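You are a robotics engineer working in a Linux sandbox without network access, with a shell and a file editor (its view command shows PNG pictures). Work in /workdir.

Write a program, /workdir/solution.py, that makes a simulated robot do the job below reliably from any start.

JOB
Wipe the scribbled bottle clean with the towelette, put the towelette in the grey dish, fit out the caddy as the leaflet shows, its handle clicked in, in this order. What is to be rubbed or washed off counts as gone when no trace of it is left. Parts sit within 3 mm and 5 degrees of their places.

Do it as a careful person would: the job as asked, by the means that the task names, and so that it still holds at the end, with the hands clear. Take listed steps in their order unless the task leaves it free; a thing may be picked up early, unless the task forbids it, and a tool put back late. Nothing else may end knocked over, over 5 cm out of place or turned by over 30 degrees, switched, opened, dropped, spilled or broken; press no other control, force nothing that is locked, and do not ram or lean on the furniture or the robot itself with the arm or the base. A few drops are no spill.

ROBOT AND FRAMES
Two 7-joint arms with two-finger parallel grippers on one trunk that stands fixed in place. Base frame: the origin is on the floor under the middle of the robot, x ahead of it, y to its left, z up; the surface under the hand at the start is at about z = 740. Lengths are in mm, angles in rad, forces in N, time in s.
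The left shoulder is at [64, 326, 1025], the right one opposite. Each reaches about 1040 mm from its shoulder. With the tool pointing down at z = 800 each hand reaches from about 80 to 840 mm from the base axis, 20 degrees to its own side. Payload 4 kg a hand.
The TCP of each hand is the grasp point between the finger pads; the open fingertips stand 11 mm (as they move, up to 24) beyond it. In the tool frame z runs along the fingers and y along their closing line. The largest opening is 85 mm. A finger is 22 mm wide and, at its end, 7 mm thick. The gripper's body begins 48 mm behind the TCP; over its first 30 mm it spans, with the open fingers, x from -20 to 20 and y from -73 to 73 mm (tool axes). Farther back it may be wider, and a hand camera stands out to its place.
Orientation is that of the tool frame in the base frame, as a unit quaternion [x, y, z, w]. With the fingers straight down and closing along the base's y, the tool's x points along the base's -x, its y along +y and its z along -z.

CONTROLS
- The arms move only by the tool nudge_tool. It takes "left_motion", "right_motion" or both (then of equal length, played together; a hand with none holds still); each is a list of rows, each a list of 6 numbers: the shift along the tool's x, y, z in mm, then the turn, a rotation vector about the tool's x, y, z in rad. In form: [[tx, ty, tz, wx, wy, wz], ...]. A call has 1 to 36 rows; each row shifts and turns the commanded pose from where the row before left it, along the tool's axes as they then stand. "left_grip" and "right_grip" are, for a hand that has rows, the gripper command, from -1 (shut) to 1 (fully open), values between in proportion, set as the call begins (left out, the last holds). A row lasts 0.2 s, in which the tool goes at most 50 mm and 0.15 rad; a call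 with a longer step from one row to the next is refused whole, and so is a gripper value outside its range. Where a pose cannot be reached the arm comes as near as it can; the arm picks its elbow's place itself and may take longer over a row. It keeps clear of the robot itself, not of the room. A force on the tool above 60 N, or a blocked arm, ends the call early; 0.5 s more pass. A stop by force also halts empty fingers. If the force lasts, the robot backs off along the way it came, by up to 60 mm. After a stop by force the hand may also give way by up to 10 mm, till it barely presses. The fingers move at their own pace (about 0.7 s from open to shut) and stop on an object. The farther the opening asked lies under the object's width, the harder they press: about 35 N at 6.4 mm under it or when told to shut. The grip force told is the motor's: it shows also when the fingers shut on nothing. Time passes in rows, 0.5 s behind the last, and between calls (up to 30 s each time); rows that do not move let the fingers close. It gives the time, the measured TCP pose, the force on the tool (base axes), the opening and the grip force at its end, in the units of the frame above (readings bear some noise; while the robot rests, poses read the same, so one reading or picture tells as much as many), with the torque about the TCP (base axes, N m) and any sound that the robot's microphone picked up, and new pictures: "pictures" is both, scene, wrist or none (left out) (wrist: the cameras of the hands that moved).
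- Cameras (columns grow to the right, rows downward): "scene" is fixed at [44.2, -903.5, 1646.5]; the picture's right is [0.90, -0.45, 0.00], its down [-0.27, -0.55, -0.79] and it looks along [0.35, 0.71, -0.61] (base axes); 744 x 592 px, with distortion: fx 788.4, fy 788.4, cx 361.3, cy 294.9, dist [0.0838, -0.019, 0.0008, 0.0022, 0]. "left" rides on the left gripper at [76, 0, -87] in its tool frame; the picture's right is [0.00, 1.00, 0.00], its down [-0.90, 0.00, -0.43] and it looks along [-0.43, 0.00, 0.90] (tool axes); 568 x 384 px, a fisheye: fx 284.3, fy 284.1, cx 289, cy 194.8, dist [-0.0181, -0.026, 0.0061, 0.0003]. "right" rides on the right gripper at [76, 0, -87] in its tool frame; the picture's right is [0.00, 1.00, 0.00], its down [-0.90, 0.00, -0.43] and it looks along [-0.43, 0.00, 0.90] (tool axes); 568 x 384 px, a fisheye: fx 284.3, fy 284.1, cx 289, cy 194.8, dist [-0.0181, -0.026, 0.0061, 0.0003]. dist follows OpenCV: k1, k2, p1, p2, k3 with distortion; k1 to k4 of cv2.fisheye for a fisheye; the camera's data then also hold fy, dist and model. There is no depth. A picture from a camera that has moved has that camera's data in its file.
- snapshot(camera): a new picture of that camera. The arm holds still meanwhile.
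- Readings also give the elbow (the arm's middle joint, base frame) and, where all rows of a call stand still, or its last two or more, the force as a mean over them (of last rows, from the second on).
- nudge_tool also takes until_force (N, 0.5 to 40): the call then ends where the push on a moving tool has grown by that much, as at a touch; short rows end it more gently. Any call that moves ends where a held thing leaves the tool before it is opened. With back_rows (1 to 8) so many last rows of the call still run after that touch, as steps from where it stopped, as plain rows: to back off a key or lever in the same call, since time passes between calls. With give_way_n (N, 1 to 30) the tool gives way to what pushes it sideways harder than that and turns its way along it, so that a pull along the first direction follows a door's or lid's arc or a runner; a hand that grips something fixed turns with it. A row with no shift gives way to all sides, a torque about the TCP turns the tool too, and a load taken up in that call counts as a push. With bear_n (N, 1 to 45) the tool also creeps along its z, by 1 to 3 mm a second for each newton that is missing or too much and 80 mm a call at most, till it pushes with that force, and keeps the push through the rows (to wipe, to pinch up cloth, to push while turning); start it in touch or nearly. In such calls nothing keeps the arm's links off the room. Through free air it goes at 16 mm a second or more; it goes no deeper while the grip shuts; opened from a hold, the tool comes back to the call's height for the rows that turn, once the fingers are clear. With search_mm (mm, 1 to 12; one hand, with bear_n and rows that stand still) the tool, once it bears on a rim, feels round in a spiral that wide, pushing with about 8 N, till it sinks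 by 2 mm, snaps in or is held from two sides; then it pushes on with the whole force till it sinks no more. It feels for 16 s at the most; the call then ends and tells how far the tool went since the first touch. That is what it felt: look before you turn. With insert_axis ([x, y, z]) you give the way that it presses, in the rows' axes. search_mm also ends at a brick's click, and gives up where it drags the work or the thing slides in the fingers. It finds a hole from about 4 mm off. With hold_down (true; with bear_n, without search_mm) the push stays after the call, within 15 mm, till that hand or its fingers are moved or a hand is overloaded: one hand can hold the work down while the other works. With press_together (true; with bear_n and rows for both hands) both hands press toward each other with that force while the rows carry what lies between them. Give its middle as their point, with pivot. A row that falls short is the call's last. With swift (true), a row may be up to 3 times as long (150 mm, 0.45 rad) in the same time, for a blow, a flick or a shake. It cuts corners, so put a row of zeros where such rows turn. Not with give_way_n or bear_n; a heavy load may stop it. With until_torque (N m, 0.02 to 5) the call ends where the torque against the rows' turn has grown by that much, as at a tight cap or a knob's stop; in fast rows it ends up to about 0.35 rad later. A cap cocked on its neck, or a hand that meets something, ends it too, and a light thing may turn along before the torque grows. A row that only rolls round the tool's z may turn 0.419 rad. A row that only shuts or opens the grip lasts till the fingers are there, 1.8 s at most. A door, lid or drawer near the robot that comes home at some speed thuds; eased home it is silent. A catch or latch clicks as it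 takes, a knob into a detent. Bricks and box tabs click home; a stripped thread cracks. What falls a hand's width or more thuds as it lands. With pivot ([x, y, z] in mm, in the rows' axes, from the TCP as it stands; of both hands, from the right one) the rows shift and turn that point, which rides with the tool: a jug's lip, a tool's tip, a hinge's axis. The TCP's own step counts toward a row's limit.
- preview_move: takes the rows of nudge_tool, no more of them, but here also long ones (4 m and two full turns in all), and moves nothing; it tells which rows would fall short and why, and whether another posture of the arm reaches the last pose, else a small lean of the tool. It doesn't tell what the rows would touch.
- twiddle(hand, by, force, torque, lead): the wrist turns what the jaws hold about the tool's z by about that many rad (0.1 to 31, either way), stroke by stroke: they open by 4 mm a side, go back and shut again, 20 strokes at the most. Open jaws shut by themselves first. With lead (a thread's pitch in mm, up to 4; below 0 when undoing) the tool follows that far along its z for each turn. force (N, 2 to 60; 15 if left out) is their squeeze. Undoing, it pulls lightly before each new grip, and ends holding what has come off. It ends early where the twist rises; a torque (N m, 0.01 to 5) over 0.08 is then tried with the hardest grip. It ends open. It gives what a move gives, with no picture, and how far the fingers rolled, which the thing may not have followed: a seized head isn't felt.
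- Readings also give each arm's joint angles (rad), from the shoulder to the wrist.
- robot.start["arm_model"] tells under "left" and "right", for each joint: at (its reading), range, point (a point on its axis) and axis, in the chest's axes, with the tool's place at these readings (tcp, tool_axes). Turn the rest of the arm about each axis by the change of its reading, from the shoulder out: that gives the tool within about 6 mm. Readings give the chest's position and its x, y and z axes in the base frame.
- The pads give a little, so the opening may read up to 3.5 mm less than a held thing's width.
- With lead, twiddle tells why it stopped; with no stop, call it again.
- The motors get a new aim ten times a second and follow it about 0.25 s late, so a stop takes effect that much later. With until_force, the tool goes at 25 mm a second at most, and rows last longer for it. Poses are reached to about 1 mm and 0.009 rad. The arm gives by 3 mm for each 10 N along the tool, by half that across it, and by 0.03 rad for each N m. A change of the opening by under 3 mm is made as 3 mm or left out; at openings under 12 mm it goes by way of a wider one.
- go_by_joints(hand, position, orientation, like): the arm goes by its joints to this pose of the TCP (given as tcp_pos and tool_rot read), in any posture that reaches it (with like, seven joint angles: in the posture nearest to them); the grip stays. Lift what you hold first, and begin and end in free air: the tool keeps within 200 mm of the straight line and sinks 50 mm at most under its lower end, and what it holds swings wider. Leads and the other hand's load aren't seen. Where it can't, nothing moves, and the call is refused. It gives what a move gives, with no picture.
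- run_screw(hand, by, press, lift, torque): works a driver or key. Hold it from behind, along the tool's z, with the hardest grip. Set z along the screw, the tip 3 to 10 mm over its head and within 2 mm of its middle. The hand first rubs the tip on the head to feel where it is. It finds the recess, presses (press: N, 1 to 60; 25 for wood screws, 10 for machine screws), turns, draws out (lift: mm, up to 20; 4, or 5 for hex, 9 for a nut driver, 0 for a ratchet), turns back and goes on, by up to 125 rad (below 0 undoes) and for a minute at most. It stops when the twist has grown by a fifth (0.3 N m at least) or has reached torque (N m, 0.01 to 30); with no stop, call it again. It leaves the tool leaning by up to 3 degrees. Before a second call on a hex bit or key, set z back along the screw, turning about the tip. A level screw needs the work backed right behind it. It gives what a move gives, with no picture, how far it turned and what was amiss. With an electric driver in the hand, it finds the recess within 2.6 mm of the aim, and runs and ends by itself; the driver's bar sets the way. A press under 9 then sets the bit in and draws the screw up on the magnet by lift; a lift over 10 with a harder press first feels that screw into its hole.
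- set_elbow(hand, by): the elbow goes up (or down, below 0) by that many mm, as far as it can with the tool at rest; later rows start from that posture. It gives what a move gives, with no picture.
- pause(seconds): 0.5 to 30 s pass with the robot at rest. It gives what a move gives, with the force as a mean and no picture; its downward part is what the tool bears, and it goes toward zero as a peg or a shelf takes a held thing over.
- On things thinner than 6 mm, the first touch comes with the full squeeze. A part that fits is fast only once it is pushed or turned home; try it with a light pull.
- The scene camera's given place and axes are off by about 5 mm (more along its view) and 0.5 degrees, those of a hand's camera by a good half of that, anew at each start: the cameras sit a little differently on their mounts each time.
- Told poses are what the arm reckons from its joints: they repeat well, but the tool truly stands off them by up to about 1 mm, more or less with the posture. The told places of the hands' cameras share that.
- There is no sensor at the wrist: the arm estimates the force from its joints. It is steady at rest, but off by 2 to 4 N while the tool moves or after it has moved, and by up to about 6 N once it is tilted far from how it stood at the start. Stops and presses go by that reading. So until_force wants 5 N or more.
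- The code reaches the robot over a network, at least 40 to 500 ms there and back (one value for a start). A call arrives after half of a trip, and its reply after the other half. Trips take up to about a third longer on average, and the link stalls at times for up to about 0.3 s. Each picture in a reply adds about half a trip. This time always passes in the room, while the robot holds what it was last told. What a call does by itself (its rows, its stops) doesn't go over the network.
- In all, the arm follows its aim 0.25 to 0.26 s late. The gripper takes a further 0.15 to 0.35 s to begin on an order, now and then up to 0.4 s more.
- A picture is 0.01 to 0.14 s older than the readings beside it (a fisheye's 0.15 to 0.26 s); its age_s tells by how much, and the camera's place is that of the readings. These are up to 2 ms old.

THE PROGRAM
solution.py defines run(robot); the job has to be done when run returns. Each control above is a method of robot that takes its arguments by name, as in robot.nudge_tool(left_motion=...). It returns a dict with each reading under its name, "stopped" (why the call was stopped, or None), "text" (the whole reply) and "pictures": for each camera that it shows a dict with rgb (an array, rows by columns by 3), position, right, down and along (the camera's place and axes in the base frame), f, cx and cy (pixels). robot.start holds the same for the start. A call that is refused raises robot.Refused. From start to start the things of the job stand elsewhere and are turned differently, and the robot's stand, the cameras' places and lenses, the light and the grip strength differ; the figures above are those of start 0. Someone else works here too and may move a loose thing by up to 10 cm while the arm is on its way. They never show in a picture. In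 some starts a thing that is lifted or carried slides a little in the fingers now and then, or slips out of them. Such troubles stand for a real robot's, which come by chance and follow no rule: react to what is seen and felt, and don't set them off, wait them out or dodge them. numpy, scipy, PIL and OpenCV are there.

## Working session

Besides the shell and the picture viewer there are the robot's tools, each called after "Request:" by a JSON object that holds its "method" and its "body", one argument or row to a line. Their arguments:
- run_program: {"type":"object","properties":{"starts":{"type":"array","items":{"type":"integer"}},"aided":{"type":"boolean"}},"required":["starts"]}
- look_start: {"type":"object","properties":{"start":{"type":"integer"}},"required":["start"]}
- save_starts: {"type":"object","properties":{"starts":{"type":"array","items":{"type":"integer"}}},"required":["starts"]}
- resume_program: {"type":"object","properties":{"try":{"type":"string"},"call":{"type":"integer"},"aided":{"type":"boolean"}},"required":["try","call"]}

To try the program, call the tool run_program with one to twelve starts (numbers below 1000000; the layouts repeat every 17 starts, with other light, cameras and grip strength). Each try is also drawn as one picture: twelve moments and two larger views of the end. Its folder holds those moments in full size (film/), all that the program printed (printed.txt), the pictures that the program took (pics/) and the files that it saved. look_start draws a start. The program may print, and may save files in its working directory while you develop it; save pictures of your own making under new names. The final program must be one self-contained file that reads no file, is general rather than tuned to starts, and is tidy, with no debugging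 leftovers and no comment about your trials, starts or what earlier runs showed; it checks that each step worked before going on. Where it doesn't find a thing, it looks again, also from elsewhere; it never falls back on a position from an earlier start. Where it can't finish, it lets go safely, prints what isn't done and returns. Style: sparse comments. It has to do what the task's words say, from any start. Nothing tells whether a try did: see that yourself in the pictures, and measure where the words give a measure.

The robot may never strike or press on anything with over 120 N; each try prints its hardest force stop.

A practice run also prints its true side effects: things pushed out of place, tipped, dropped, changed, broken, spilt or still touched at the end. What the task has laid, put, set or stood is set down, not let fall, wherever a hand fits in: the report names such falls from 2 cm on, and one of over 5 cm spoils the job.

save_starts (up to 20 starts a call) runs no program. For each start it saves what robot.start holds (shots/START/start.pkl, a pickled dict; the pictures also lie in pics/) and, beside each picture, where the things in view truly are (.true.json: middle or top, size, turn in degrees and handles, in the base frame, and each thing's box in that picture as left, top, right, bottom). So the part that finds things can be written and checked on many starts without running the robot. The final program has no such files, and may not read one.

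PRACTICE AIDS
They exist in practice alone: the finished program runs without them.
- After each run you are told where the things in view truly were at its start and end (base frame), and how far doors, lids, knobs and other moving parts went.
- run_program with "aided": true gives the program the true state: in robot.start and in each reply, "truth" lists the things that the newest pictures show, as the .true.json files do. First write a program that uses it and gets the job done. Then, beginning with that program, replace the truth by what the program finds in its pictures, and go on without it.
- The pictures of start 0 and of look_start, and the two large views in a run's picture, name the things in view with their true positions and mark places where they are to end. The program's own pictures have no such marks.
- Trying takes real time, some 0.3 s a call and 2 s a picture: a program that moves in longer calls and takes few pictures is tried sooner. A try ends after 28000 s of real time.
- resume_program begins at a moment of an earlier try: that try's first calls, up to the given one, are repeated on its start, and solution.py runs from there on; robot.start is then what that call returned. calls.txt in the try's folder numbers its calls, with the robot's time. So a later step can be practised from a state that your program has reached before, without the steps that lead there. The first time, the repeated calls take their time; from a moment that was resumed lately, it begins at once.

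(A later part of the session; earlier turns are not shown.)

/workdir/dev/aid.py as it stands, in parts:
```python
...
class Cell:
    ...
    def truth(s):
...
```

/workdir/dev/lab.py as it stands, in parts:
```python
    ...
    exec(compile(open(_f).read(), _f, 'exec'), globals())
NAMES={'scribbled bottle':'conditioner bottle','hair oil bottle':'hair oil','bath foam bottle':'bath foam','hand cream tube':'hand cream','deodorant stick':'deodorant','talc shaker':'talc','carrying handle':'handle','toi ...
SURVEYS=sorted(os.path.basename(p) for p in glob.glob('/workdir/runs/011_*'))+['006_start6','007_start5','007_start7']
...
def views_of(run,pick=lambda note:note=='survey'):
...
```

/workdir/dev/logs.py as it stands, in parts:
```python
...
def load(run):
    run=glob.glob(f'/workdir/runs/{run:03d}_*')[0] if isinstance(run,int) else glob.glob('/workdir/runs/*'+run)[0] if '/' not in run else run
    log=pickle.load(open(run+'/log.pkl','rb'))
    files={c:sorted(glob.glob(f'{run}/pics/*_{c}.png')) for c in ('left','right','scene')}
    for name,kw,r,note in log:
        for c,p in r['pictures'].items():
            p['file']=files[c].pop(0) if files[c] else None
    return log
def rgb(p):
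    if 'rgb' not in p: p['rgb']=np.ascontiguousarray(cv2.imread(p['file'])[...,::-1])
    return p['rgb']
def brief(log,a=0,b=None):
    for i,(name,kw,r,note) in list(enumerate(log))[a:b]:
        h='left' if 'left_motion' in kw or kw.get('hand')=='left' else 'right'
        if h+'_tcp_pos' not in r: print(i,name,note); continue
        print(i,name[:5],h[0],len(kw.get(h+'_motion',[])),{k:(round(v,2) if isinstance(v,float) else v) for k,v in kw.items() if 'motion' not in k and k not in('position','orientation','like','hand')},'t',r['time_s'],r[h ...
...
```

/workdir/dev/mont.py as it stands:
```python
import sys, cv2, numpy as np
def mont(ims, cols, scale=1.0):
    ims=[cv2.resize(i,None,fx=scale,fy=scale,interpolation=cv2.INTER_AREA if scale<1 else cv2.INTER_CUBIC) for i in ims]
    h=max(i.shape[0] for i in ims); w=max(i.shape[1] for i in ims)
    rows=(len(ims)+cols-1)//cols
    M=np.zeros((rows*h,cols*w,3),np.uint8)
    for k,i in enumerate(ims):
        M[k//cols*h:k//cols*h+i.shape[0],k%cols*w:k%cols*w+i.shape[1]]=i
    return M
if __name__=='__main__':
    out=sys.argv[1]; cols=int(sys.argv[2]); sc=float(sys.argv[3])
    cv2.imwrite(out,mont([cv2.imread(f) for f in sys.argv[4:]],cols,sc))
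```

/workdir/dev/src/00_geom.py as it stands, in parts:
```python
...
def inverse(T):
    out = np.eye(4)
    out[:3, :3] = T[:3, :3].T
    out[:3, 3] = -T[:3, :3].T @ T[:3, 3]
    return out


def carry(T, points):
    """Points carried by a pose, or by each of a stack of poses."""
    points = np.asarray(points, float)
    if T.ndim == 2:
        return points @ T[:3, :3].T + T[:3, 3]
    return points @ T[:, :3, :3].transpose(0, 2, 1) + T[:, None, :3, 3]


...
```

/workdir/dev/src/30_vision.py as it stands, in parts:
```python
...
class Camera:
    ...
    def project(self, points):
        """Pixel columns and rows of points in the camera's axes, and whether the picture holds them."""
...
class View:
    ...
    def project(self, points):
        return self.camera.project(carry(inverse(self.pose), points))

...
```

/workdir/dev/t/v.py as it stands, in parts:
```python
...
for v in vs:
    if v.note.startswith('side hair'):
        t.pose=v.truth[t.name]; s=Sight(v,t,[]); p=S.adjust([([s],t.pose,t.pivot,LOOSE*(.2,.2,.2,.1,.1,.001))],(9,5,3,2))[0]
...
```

```bash
cd /workdir; cat dev/e4.py dev/e5.py; cat dev/t/find.py; cat dev/t/g.py; ls runs; ls runs/008_start16/pics | head -60
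```

```text
def tr(c, n): return [(t['centre'], t.get('yaw'), t.get('tilt'), t.get('foot_top_z', t.get('top_z'))) for t in c.reply['truth'] if t['name'][:6] == n[:6] and 'centre' in t]
def heard(c): return [l for l in c.reply['text'].split('\n') if not l.startswith(('left', 'right', 'chest', 'time'))]
def pick_best(hand, th, gs):
    return max(gs, key=lambda g: hand.slack(np.array([th.pose @ g, raised(th.pose @ g, 60)])).min())
def frame(p, x, z):
    T = shift(p); T[:3, :3] = np.c_[x, np.cross(z, x), z]; return T
def wipe(c):
    L, R = c.left, c.right
    cl = [t for t in c.reply['truth'] if t['name'] == 'towelette'][0]['centre']
    T = hanging((cl[0], cl[1], TABLE+tip_reach(50)+3), math.radians(180))
    L.travel(raised(T, 130), width=50); c.snap(L, 'cloth')
    L.move(T); f0 = L.force
    L.send([L.aim]*5, bear_n=6)
    L.send([L.aim]*6, width=0, bear_n=6); print('shut', L.at[:3, 3], L.force-f0, L.opening, L.reading('finger_force'))
    L.move(raised(L.aim, 120), speed=.6); c.snap(L, 'cloth up'); print(L.opening, tr(c, 'towelette'))
    L.park()
    th = c.things['scribbled bottle']
    al = math.radians(25); ca, sa = math.cos(al), math.sin(al)
    g = frame((0, 0, 98), (0, -ca, -sa), (0, sa, -ca)); T = th.pose @ g
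    def W(B, x, zz, h, spin=0., tau=.3):
        return B @ shift(x, -16-h, zz) @ frame((0, 0, 0), (0, 0, -1), (0, 1, 0)) @ turn(0, -tau, 0) @ turn(0, 0, spin) @ shift(0, 0, -tip_reach(3))
    best = []
    for x in range(330, 560, 30):
        for y in range(-200, 200, 30):
            for be in range(-130, -30, 15):
                B = frame((x, y, TABLE+16), np.cross(-UP, heading(math.radians(be))), heading(math.radians(be))) @ shift(0, 0, -60)
                sl = R.slack((B @ g)[None])[0]
                if sl < 0.05: continue
                rm = R.room((raised(B, 16) @ g)[None], 60, th, g, other_arm=False)[0]
                for spin in (0, .5, -.5):
                    Ws = np.array([W(B, 0, z, 10, spin) for z in (35, 90)])
                    best.append((min(sl, L.slack(Ws).min(), rm/30, L.room(Ws, 3, ignore=[th], other_arm=False).min()/40), x, y, be, spin, B))
    sc, x, y, be, spin, B = max(best, key=lambda b: b[0]); print('station', sc, x, y, be, spin)
    print('slack', R.slack(T[None]), R.room(T[None], 68, ignore=[th]))
    R.travel(T @ shift(0, 0, -80), width=68); R.move(T, speed=.5); R.grip(0); print('held', R.opening); c.snap(R, 'held')
    R.load, R.grasp = th, g
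    R.move(raised(T, 20), speed=.4)
    R.travel(raised(B, 25) @ g); c.snap(R, 'station'); print(tr(c, 'scribbled'))
    print(R.line(raised(B, -2) @ g, until_force=5), R.at[:3, 3]-(B @ g)[:3, 3]); c.snap(R, 'laid'); print(tr(c, 'scribbled'))
    way = L.route(L.aim, W(B, 0, 30, 110, spin), 3, other_arm=False); L.move(*way); c.snap(L, 'look')
    def look(tag):
        L.move(W(B, 0, 50, 70, spin), W(B, 0, -40, 100, spin), speed=.6); c.snap(L, 'face '+tag); c.snap(R, 'face '+tag); print(tr(c, 'scribbled'), tr(c, 'towel'), L.opening)
    look('0')
    for k, force in enumerate((4, 7, 10)):
        L.move(W(B, 0, 50, 70, spin), W(B, 0, 50, 18, spin), speed=.4); f0 = L.force; r0 = R.force
        print(L.line(W(B, 0, 50, -6, spin), until_force=5), carry(inverse(B), L.at[:3, 3]), L.force-f0, R.force-r0); c.snap(R, 'touch')
        for x in (-10, 0, 10):
            h = -carry(inverse(B) @ L.aim, (0, 0, tip_reach(3)))[1]-16
            keys = [W(B, x, zz, h, spin) for zz in (50, 80, 28, 80, 28, 50)]
            print(L.line(*keys, speed=.3, bear_n=force), round(h, 1), carry(inverse(B) @ L.at, (0, 0, tip_reach(3))), L.force-f0, R.force-r0, L.opening, heard(c))
        c.snap(R, 'rubbed'); look(str(k+1))
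    L.park()
    R.move(raised(R.aim, 25)); R.travel(raised(T, 20)); c.snap(R, 'erect'); print(tr(c, 'scribbled'))
    R.line(raised(T, -3), until_force=5); R.grip(68); R.load = None; R.move(R.aim @ shift(0, 0, -80)); c.snap(R, 'back'); print(tr(c, 'scribbled'))
    d = c.things['grey dish'].pose[:3, 3]
    T = hanging((d[0], d[1], 743+tip_reach(3)+8), math.pi)
    L.travel(raised(T, 90)); c.snap(L, 'dish'); print(tr(c, 'towel')); L.move(T, speed=.3); c.snap(L, 'dish'); print(tr(c, 'towel'))
    L.grip(50); L.move(raised(T, 120), speed=.5); c.snap(L, 'dish'); print([t for t in c.reply['truth'] if t['name'] == 'towelette'])
def fit(c):
    L, R = c.left, c.right
    cad = c.things['toiletry caddy']
    for n, G in (('long divider', shift(0, 0, 3)), ('short divider1', upright(38, 0, 3, math.pi/2)), ('short divider0', upright(-38, 0, 3, math.pi/2))):
        th = c.things[n]
        g = pick_best(L, th, [hanging((0, 0, 59+tip_reach(37)), a) for a in (math.pi/2, -math.pi/2)]); T = th.pose @ g
        L.travel(raised(T, 90), width=52); c.snap(L, 'hover '+n)
        L.move(T, speed=.4); L.grip(0); print(n, 'closed', L.opening, L.reading('finger_force'), L.force); c.snap(L, 'closed '+n)
        L.load, L.grasp = th, g
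        L.move(raised(T, 30), speed=.3); print(L.opening)
        P = max([cad.pose @ G @ turn(0, 0, a) @ g for a in (0, math.pi)], key=lambda P: L.slack(P[None])[0])
        L.travel(raised(P, 90)); L.settle(raised(P, 90)); c.snap(L, 'over '+n); f0 = L.force; print(tr(c, n), L.at[:3, 3])
        for dz in (60, 45, 25, 10, 0, -4):
            why = L.line(raised(P, dz), speed=.3, until_force=8); print('  ', dz, why and why[:40], L.at[:3, 3]-P[:3, 3], L.force-f0, heard(c)[1:])
            if dz == 45: c.snap(L, 'entering '+n)
            if why: break
        L.send([L.aim]*6, bear_n=15); print('   bear', L.at[:3, 3]-P[:3, 3], L.force-f0, heard(c))
        L.grip(52); L.load = None; L.move(raised(L.aim, 90), speed=.6); c.snap(L, 'placed '+n); print(tr(c, n), tr(c, 'toiletry'))
        th.pose = cad.pose @ G
        t = [t for t in c.reply['truth'] if t['name'] == 'toiletry caddy'][0]; cad.pose = upright(*t['centre'][:2], 740, math.radians(t['yaw']))
    n = 'carrying handle'; th = c.things[n]
    g = pick_best(L, th, [hanging((0, 0, 136), a) for a in (0, math.pi)]); T = th.pose @ g
    L.travel(raised(T, 70), width=40); c.snap(L, 'hover '+n); L.move(T, speed=.4); L.grip(0); print(n, L.opening)
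    L.load, L.grasp = th, g; L.move(raised(T, 30), speed=.3)
    P = max([cad.pose @ upright(0, 0, 70, a) @ g for a in (0, math.pi)], key=lambda P: L.slack(P[None])[0])
    L.move(*L.route(L.aim, raised(P, 30), 18, th, g)); L.move(raised(P, 8)); L.settle(raised(P, 8)); c.snap(L, 'over '+n); print(tr(c, n))
    lug = carry(cad.pose, (124.5, 0, 70))
    def watch(off):
        Ts = [aimed(lug+off, lug+(0, 30, 20), up) for up in (UP, -UP, np.cross(unit(off), UP), -np.cross(unit(off), UP))]
        T = max(Ts, key=lambda T: min(R.slack(T[None])[0], R.room(T[None], 85)[0]/50)); print('watch', R.slack(T[None]), R.room(T[None], 85))
        way = R.route(R.aim, T, 85)
        if way: R.move(*way); c.snap(R, 'watch')
    watch(np.array((-150, -60, 130.))); watch(np.array((-40, -140, 140.))); f0 = L.force
    for dz in (-2, -5, -10, -15, -20, -25, -30, -40):
        why = L.line(raised(P, dz), speed=.3, until_force=8); print('  ', dz, why and why[:40], L.at[:3, 3]-P[:3, 3], L.force-f0)
        if why: break
    c.snap(R, 'watch')
    if L.at[2, 3]-P[2, 3] > -4:
        L.send([L.aim]*3, bear_n=10, search_mm=5); print('   search', L.at[:3, 3]-P[:3, 3], L.force-f0, heard(c)); c.snap(R, 'watch')
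    for f in (10, 20, 30, 40):
        L.send([L.aim]*6, bear_n=f); print('   bear', f, L.at[:3, 3]-P[:3, 3], L.force-f0, heard(c))
    c.snap(R, 'watch'); print(tr(c, n), tr(c, 'toiletry'))
    L.grip(40); L.load = None; L.move(raised(L.aim, 70), speed=.6); c.snap(L, 'done'); c.snap(R, 'watch'); print(tr(c, n), tr(c, 'toiletry'))
def run(robot):
    c = Cell(robot); c.truth(); x = round(robot.start['right_tcp_pos'][1])
    c.left.raise_elbow(c.left.rest); c.right.raise_elbow(c.right.rest)
    c.right.travel(hanging((550, -100, 1085), -1.57)); c.snap(c.right, 'survey'); c.truth(); c.right.park(); c.snap(c.left, 'survey'); c.truth()
    if abs(x+25) < 3: wipe(c)
    elif abs(x+16) < 3: fit(c)
def tr(c, n): return [(t['centre'], t.get('yaw'), t.get('tilt'), t.get('foot_top_z', t.get('top_z'))) for t in c.reply['truth'] if t['name'][:6] == n[:6] and 'centre' in t]
def heard(c): return [l for l in c.reply['text'].split('\n') if not l.startswith(('left', 'right', 'chest', 'time'))]
def W(B, x, zz, h, spin=0., tau=-.15):
    return B @ shift(x, -16-h, zz) @ frame((0, 0, 0), (0, 0, -1), (0, 1, 0)) @ turn(0, tau, 0) @ turn(0, 0, spin) @ shift(0, 0, -tip_reach(3))
def G(al):
    ca, sa = math.cos(al), math.sin(al)
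    return frame((0, 0, 98), (0, -ca, -sa), (0, sa, -ca))
def station(c, th, g, gam):
    L, R = c.left, c.right; best = []
    for x in range(330, 560, 30):
        for y in range(-200, 200, 30):
            for be in range(-160, -20, 15):
                B = upright(x, y, TABLE, math.radians(be-90)) @ turn(gam-math.pi/2, 0, 0) @ shift(0, -16, 0)
                sl = R.slack((B @ g)[None])[0]
                if sl < 0.15: continue
                rm = R.room((raised(B, 25) @ g)[None], 60, th, g, apart=None)[0]
                for spin in (0, .5, -.5, math.pi):
                    Ws = np.array([W(B, 0, z, 10, spin) for z in (35, 90)])
                    best.append((min(sl, L.slack(Ws).min(), rm/30, L.room(Ws, 3, ignore=[th], apart=None).min()/40)-.1*abs(spin), x, y, be, spin, B))
    return max(best, key=lambda b: b[0])
def wipe(c):
    L, R = c.left, c.right
    cl = [t for t in c.reply['truth'] if t['name'] == 'towelette'][0]['centre']
    T = hanging((cl[0], cl[1], TABLE+tip_reach(50)+3), math.radians(180))
    L.travel(raised(T, 130), width=50); c.snap(L, 'cloth')
    L.move(T); f0 = L.force
    L.send([L.aim]*5, bear_n=6)
    L.send([L.aim]*6, width=0, bear_n=6); print('shut', L.at[:3, 3], L.force-f0, L.opening, L.reading('finger_force'))
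    L.move(raised(L.aim, 120), speed=.6); c.snap(L, 'cloth up'); print(L.opening, tr(c, 'towelette'))
    L.park()
    th = c.things['scribbled bottle']
    g = G(math.radians(25)); T = th.pose @ g
    sc, x, y, be, spin, B = station(c, th, g, math.radians(26)); print('station', sc, x, y, be, spin)
    R.travel(T @ shift(0, 0, -80), width=68); R.move(T, speed=.5); R.grip(0); print('held', R.opening); c.snap(R, 'held')
    R.load, R.grasp = th, g
    R.move(raised(T, 20), speed=.4)
    R.travel(raised(B, 20) @ g); c.snap(R, 'station'); print(tr(c, 'scribbled'))
    print(R.line(raised(B, -4) @ g, until_force=5), R.at[:3, 3]-(B @ g)[:3, 3]); c.snap(R, 'laid'); print(tr(c, 'scribbled'))
    B = R.at @ inverse(g); R.busy = True
    print('apart', L.room(np.array([W(B, 0, z, 0, spin) for z in (30, 60, 85)]), 3, ignore=[th], apart=0))
    L.travel(W(B, 0, 20, 90, spin)); c.snap(L, 'look')
    def look(tag):
        L.move(W(B, 0, 50, 60, spin), W(B, 0, -20, 110, spin), speed=.6); c.snap(L, 'face '+tag); c.snap(R, 'face '+tag); print(tr(c, 'scribbled'), tr(c, 'towel'), L.opening)
    look('0')
    for k, force in enumerate((4, 7, 10)):
        L.move(W(B, 0, 50, 80, spin), W(B, 0, 50, 18, spin), speed=.4); f0 = L.force; r0 = R.force
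        print(L.line(W(B, 0, 50, -6, spin), until_force=5), carry(inverse(B), L.at[:3, 3]), L.force-f0, R.force-r0); c.snap(R, 'touch')
        for x in (-10, 0, 10):
            h = -carry(inverse(B) @ L.aim, (0, 0, tip_reach(3)))[1]-16
            keys = [W(B, x, zz, h, spin) for zz in (50, 82, 30, 82, 30, 50)]
            print(L.line(*keys, speed=.3, bear_n=force), round(h, 1), carry(inverse(B) @ L.at, (0, 0, tip_reach(3))), L.force-f0, R.force-r0, L.opening, heard(c))
        c.snap(R, 'rubbed'); look(str(k+1))
    R.busy = False; L.park()
    R.move(raised(R.aim, 25)); R.travel(raised(T, 20)); c.snap(R, 'erect'); print(tr(c, 'scribbled'))
    R.line(raised(T, -3), until_force=5); R.grip(68); R.load = None; R.move(R.aim @ shift(0, 0, -80)); c.snap(R, 'back'); print(tr(c, 'scribbled'))
    d = c.things['grey dish'].pose[:3, 3]
    T = hanging((d[0], d[1], 743+tip_reach(3)+8), math.pi)
    L.travel(raised(T, 90)); c.snap(L, 'dish'); print(tr(c, 'towel')); L.move(T, speed=.3); c.snap(L, 'dish'); print(tr(c, 'towel'))
    L.grip(50); L.move(raised(T, 120), speed=.5); c.snap(L, 'dish'); print([t for t in c.reply['truth'] if t['name'] == 'towelette'])
def run(robot):
    c = Cell(robot); c.truth(); x = round(robot.start['right_tcp_pos'][1])
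    c.left.raise_elbow(c.left.rest); c.right.raise_elbow(c.right.rest)
    c.right.travel(hanging((550, -100, 1085), -1.57)); c.snap(c.right, 'survey'); c.truth(); c.right.park(); c.snap(c.left, 'survey'); c.truth()
    wipe(c)
import sys; sys.path.insert(0,'/workdir/dev')
from lab import *
def surveyed(run):
    vs=views_of(run); T=vs[-1].truth; S=Scene(); S.views=vs; S.count=len(vs)
    S.find_table(vs); A={}
    for t in (S.caddy,S.leaflet,S.dish,S.towelette,S.stand,*S.bottles,S.leaflet):
        if t is S.leaflet: t.pose=S.find_leaflet(vs)
        elif t is S.stand:
            t.pose,A[t]=S.find_kit(vs,list(S.slots))
            for m,p in S.slots.items(): m.pose=t.pose@p
        else: t.pose,A[t]=S.search(t,vs)
    ts=[S.caddy,S.dish,*S.bottles,*S.slots]; cams=list({v.camera:1 for v in vs})
    fits=[(S.sights(t,vs),t.pose,t.pose,IN_SLOT*(2,3,1,1,1,2) if t in S.slots else STANDING) for t in ts]
    for t,p in zip(ts,S.adjust(fits,(6,4,3,2,2),cams)): t.pose=p
    return S,T,A,vs,cams
if __name__=='__main__':
  E=[]
  for run in sys.argv[1:] or SURVEYS:
    t0=time.time(); S,T,A,vs,cams=surveyed(run)
    print(run,round(time.time()-t0),'agree',' '.join(f'{a:.2f}' for a in A.values()),'cam',*[np.r_[c.correction[:3,3],np.degrees(rotvec(c.correction))].round(1) for c in cams])
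    e={t.name:err(t,T[t.name]) for t in S.things if t.name in T}
    print('   ',' '.join(f"{n[:5]}{v.round(1).tolist()}".replace(' ','') for n,v in e.items() if np.abs(v[:2]).max()>(12 if n in('towelette','leaflet') else 3) or abs(v[2])>7)); E.append(e)
    cv2.imwrite('/tmp/a.png',mont([draw(v,S.things,1) for v in vs],3,1))
  for t in S.things:
    a=np.array([e[t.name] for e in E if t.name in e]); print(t.name,'mean',a.mean(0),'sd',a.std(0),'max',np.abs(a).max(0))
import sys; sys.path.insert(0,'/workdir/dev')
from lab import *
S=Scene(); t0=time.time()
for t,a in zip(S.bottles,((108,130),(107,132),(121,),(115,),(106,),(104,))):
    G=list(bottle_grasps(t,*a)); print(t.name,len(G),sum(g.sound for g in G))
    print('  ',[f"{g.width:.0f}{'' if g.sound else 'x'}" for g in G[:21]]); 
    if not t.round: print('  ',[f"{g.width:.0f}{'' if g.sound else 'x'}" for g in G[21:42]])
    if len(a)>1: print('  cap',[f"{g.width:.0f}{'' if g.sound else 'x'}" for g in G[-9:]])
for t in S.dividers[:2]:
    G=list(divider_grasps(t)); print(t.name,len(G),[f"{g.width:.0f}{'' if g.sound else 'x'}" for g in G[:len(G)//2]])
G=list(handle_grasps(S.handle)); print(len(G),[f"{g.width:.0f}{'' if g.sound else 'x'}" for g in G[:len(G)//2]]); print(time.time()-t0)
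002_start0
003_start0
004_start0
005_start0
006_start6
007_start5
007_start7
008_start0
008_start16
008_start5
009_start0
009_start5
010_start5
011_start17
011_start18
011_start19
011_start20
011_start21
011_start25
011_start26
011_start27
011_start28
011_start29
011_start30
011_start31
000_left.json
000_left.png
000_right.json
000_right.png
000_scene.json
000_scene.png
007_right.json
007_right.png
009_left.json
009_left.png
012_right.json
012_right.png
020_right.json
020_right.png
025_left.json
025_left.png
029_right.json
029_right.png
033_right.json
033_right.png
038_right.json
038_right.png
040_right.json
040_right.png
045_right.json
045_right.png
048_right.json
048_right.png
050_right.json
050_right.png
053_right.json
053_right.png
057_right.json
057_right.png
```

```bash
cd /workdir/dev; cat > t/oil.py <<'E'
import sys; sys.path.insert(0,'/workdir/dev')
from lab import *
ims=[]
for run in ('008_start16','007_start5','007_start7','008_start0','008_start5'):
    try: vs=views_of(run,lambda n:n.startswith('side hair') or n.startswith('hover hair'))
    except Exception as e: print(run,e); continue
    for v in vs:
        T=v.truth.get('hair oil')
        if T is None: continue
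        u,w,ok=v.project(carry(T,(0,0,60)))
        e=carry(inverse(T),v.eye); print(run,v.note,'eye az',round(math.degrees(math.atan2(e[1],e[0]))),e.round())
        im=np.clip(v.rgb()*1.3,0,255).astype(np.uint8)[...,::-1]
        im=cv2.getRectSubPix(im,(200,200),(float(u),float(w))); im=cv2.resize(im,None,fx=1.6,fy=1.6,interpolation=cv2.INTER_CUBIC)
        cv2.putText(im,f"{round(math.degrees(math.atan2(e[1],e[0])))}",(5,20),0,.7,(0,255,255),2); ims.append(im)
cv2.imwrite('/tmp/a.png',mont(ims[:12],4,1))
E
python3 t/oil.py
```

```text
008_start16 side hair oil bottle -90 15 eye az -90 [  -0. -202.  125.]
008_start16 side hair oil bottle 180 15 eye az -180 [-203.   -0.  125.]
007_start5 hover hair oil bottle eye az -179 [-75.  -1. 282.]
007_start5 side hair oil bottle -90 eye az -178 [-478.  -21.  268.]
007_start5 side hair oil bottle -180 eye az -88 [  19. -476.  267.]
007_start5 side hair oil bottle -270 eye az 3 [475.  21. 268.]
007_start7 hover hair oil bottle eye az 0 [ 77.   1. 283.]
007_start7 side hair oil bottle -90 eye az 4 [477.  31. 267.]
007_start7 side hair oil bottle -180 eye az 94 [-30. 475. 267.]
007_start7 side hair oil bottle -270 eye az -176 [-473.  -32.  267.]
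```

View /tmp/a.png

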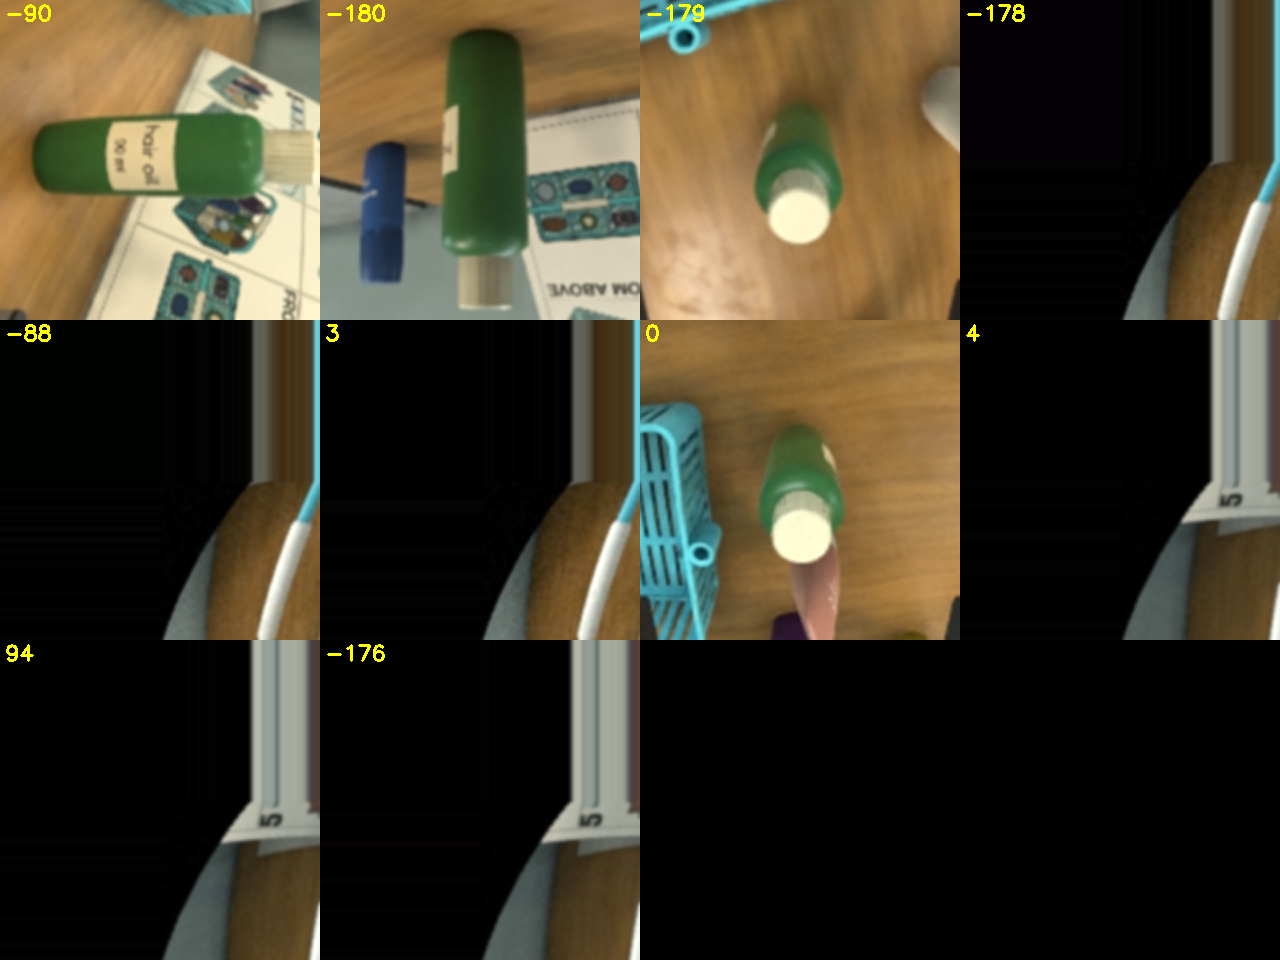

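```bash
cd /workdir/dev; python3 - <<'E'
from logs import *
log=load('009_start0')
for i,(n,kw,r,note) in enumerate(log):
    t=[l for l in r['text'].split('\n') if not l.startswith(('left','right','chest','time'))] if 'text' in r else []
    if 'bear_n' in kw or r.get('stopped'): print(i,{k:v for k,v in kw.items() if 'motion' not in k},r['left_tcp_pos'],r['left_wrist_force'],r['left_opening'],r['time_s'],t)
for run in ('007_start7','006_start6'):
  log=load(run)
  for i,(n,kw,r,note) in enumerate(log):
    if r.get('stopped') and 'left the' in r['stopped']:
        print(run); brief(log,i-2,i+3); print(r['stopped'])
E
```

```text
21 {'until_force': 8} [551.5, 113.3, 826.2] [1.4, -0.5, 1.2] 38.3 54.9 ["stopped in row 1 (left hand): the force on the tool changed by as much as was asked; the commanded pose now lies on the row's line, as far along as the tool got"]
22 {'bear_n': 15} [552.9, 112.7, 826.0] [-1.6, 0.4, 14.6] 38.3 56.7 []
41 {'until_force': 8} [555.9, 74.6, 831.4] [0.9, 2.7, 1.8] 36.8 84.3 ["stopped in row 1 (left hand): the force on the tool changed by as much as was asked; the commanded pose now lies on the row's line, as far along as the tool got"]
42 {'bear_n': 15} [556.2, 74.2, 831.3] [-2.3, 4.1, 14.0] 36.8 86.2 []
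64 {'until_force': 8} [550.3, 149.9, 825.9] [0.0, -0.1, 0.8] 38.3 117.1 ["stopped in row 1 (left hand): the force on the tool changed by as much as was asked; the commanded pose now lies on the row's line, as far along as the tool got"]
65 {'bear_n': 15} [551.1, 149.4, 825.7] [-2.1, -0.1, 14.3] 38.3 118.9 []
90 {'until_force': 8} [554.5, 111.9, 927.9] [0.2, 2.5, 0.9] 17.7 157.5 ["stopped in row 1 (left hand): the force on the tool changed by as much as was asked; the commanded pose now lies on the row's line, as far along as the tool got"]
92 {'bear_n': 10} [554.5, 111.8, 927.8] [-1.8, 3.5, 8.8] 17.7 160.2 []
93 {'bear_n': 20} [554.8, 111.6, 927.3] [-3.0, 3.7, 18.9] 17.7 162.1 []
94 {'bear_n': 30} [554.4, 112.0, 926.3] [-7.3, 6.4, 29.8] 17.7 163.9 ['heard: snap']
95 {'bear_n': 40} [554.7, 110.8, 919.3] [-8.0, 4.5, 35.2] 17.1 165.7 []
007_start7
83 nudge r 1 {'pictures': 'wrist'} t 169.4 [651.9, -64.3, 851.6] F [-1.6, 0.5, 0.2] w 43.6 40.3  closed talc shaker 
84 nudge r 3 {} t 170.7 [651.9, -64.4, 881.4] F [-0.6, -0.3, -2.1] w 43.6 40.5   
85 nudge r 20 {} t 172.5 [627.5, -68.1, 977.8] F [-0.9, 0.4, -0.3] w 18.0 1.7 stopped in row 6 (right hand): the held thing left the tool; the comma  ['thud']
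86 nudge r 1 {'right_grip': 0.99} t 174.3 [627.5, -68.1, 978.2] F [-0.9, 0.5, -0.1] w 85.2 0.0   
87 nudge r 4 {} t 175.7 [627.4, -68.4, 1048.1] F [-0.3, 0.2, -1.0] w 85.2 0.1   
stopped in row 6 (right hand): the held thing left the tool; the commanded pose is now the measured one
007_start7
113 nudge r 1 {'pictures': 'wrist'} t 218.3 [308.1, -227.6, 848.7] F [0.3, -0.5, 1.5] w 30.0 40.7  closed deodorant stick 
114 nudge r 3 {} t 219.6 [308.3, -227.6, 879.0] F [-1.0, -0.4, 0.5] w 30.0 40.5   
115 nudge r 25 {} t 223.6 [437.2, -149.5, 998.3] F [0.0, 0.4, -0.7] w 0.0 28.7 stopped in row 18 (right hand): the held thing left the tool; the comm  ['thud']
116 nudge r 1 {'right_grip': 0.99} t 225.4 [437.3, -149.5, 998.3] F [-0.3, 0.5, -0.4] w 84.8 0.1   
117 nudge r 4 {} t 227.6 [437.4, -149.6, 1067.4] F [-0.3, 0.3, -0.5] w 84.8 0.0   
stopped in row 18 (right hand): the held thing left the tool; the commanded pose is now the measured one
007_start7
147 nudge l 1 {'pictures': 'wrist'} t 279.6 [622.1, 459.2, 836.2] F [-3.1, 2.1, 7.9] w 3.2 36.2  closed long divider 
148 nudge l 3 {} t 280.9 [621.7, 457.8, 870.6] F [0.8, 1.0, -0.3] w 2.8 35.5   
149 nudge l 25 {} t 284.1 [490.1, 241.7, 1000.9] F [2.3, 0.8, 0.1] w 0.0 32.6 stopped in row 14 (left hand): the held thing left the tool; the comma  ['thud']
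150 nudge l 1 {'left_grip': 0.99} t 285.9 [490.3, 241.4, 1000.9] F [0.2, 2.2, -0.5] w 85.2 0.1   
151 nudge l 4 {} t 287.3 [489.6, 241.6, 1071.5] F [-0.5, 0.6, -1.7] w 85.2 0.0   
stopped in row 14 (left hand): the held thing left the tool; the commanded pose is now the measured one
006_start6
28 nudge r 1 {'pictures': 'wrist'} t 75.3 [387.6, -182.2, 868.7] F [0.8, -0.7, -0.5] w 28.0 35.9  closed scribbled bottle 
29 nudge r 3 {} t 76.8 [388.0, -182.2, 899.5] F [-0.2, -0.9, -0.1] w 28.8 0.0   
30 nudge r 15 {} t 77.5 [388.6, -181.3, 899.3] F [0.4, -0.9, -0.2] w 0.0 28.0 stopped in row 1 (right hand): the held thing left the tool; the comma  
stopped in row 1 (right hand): the held thing left the tool; the commanded pose is now the measured one
```

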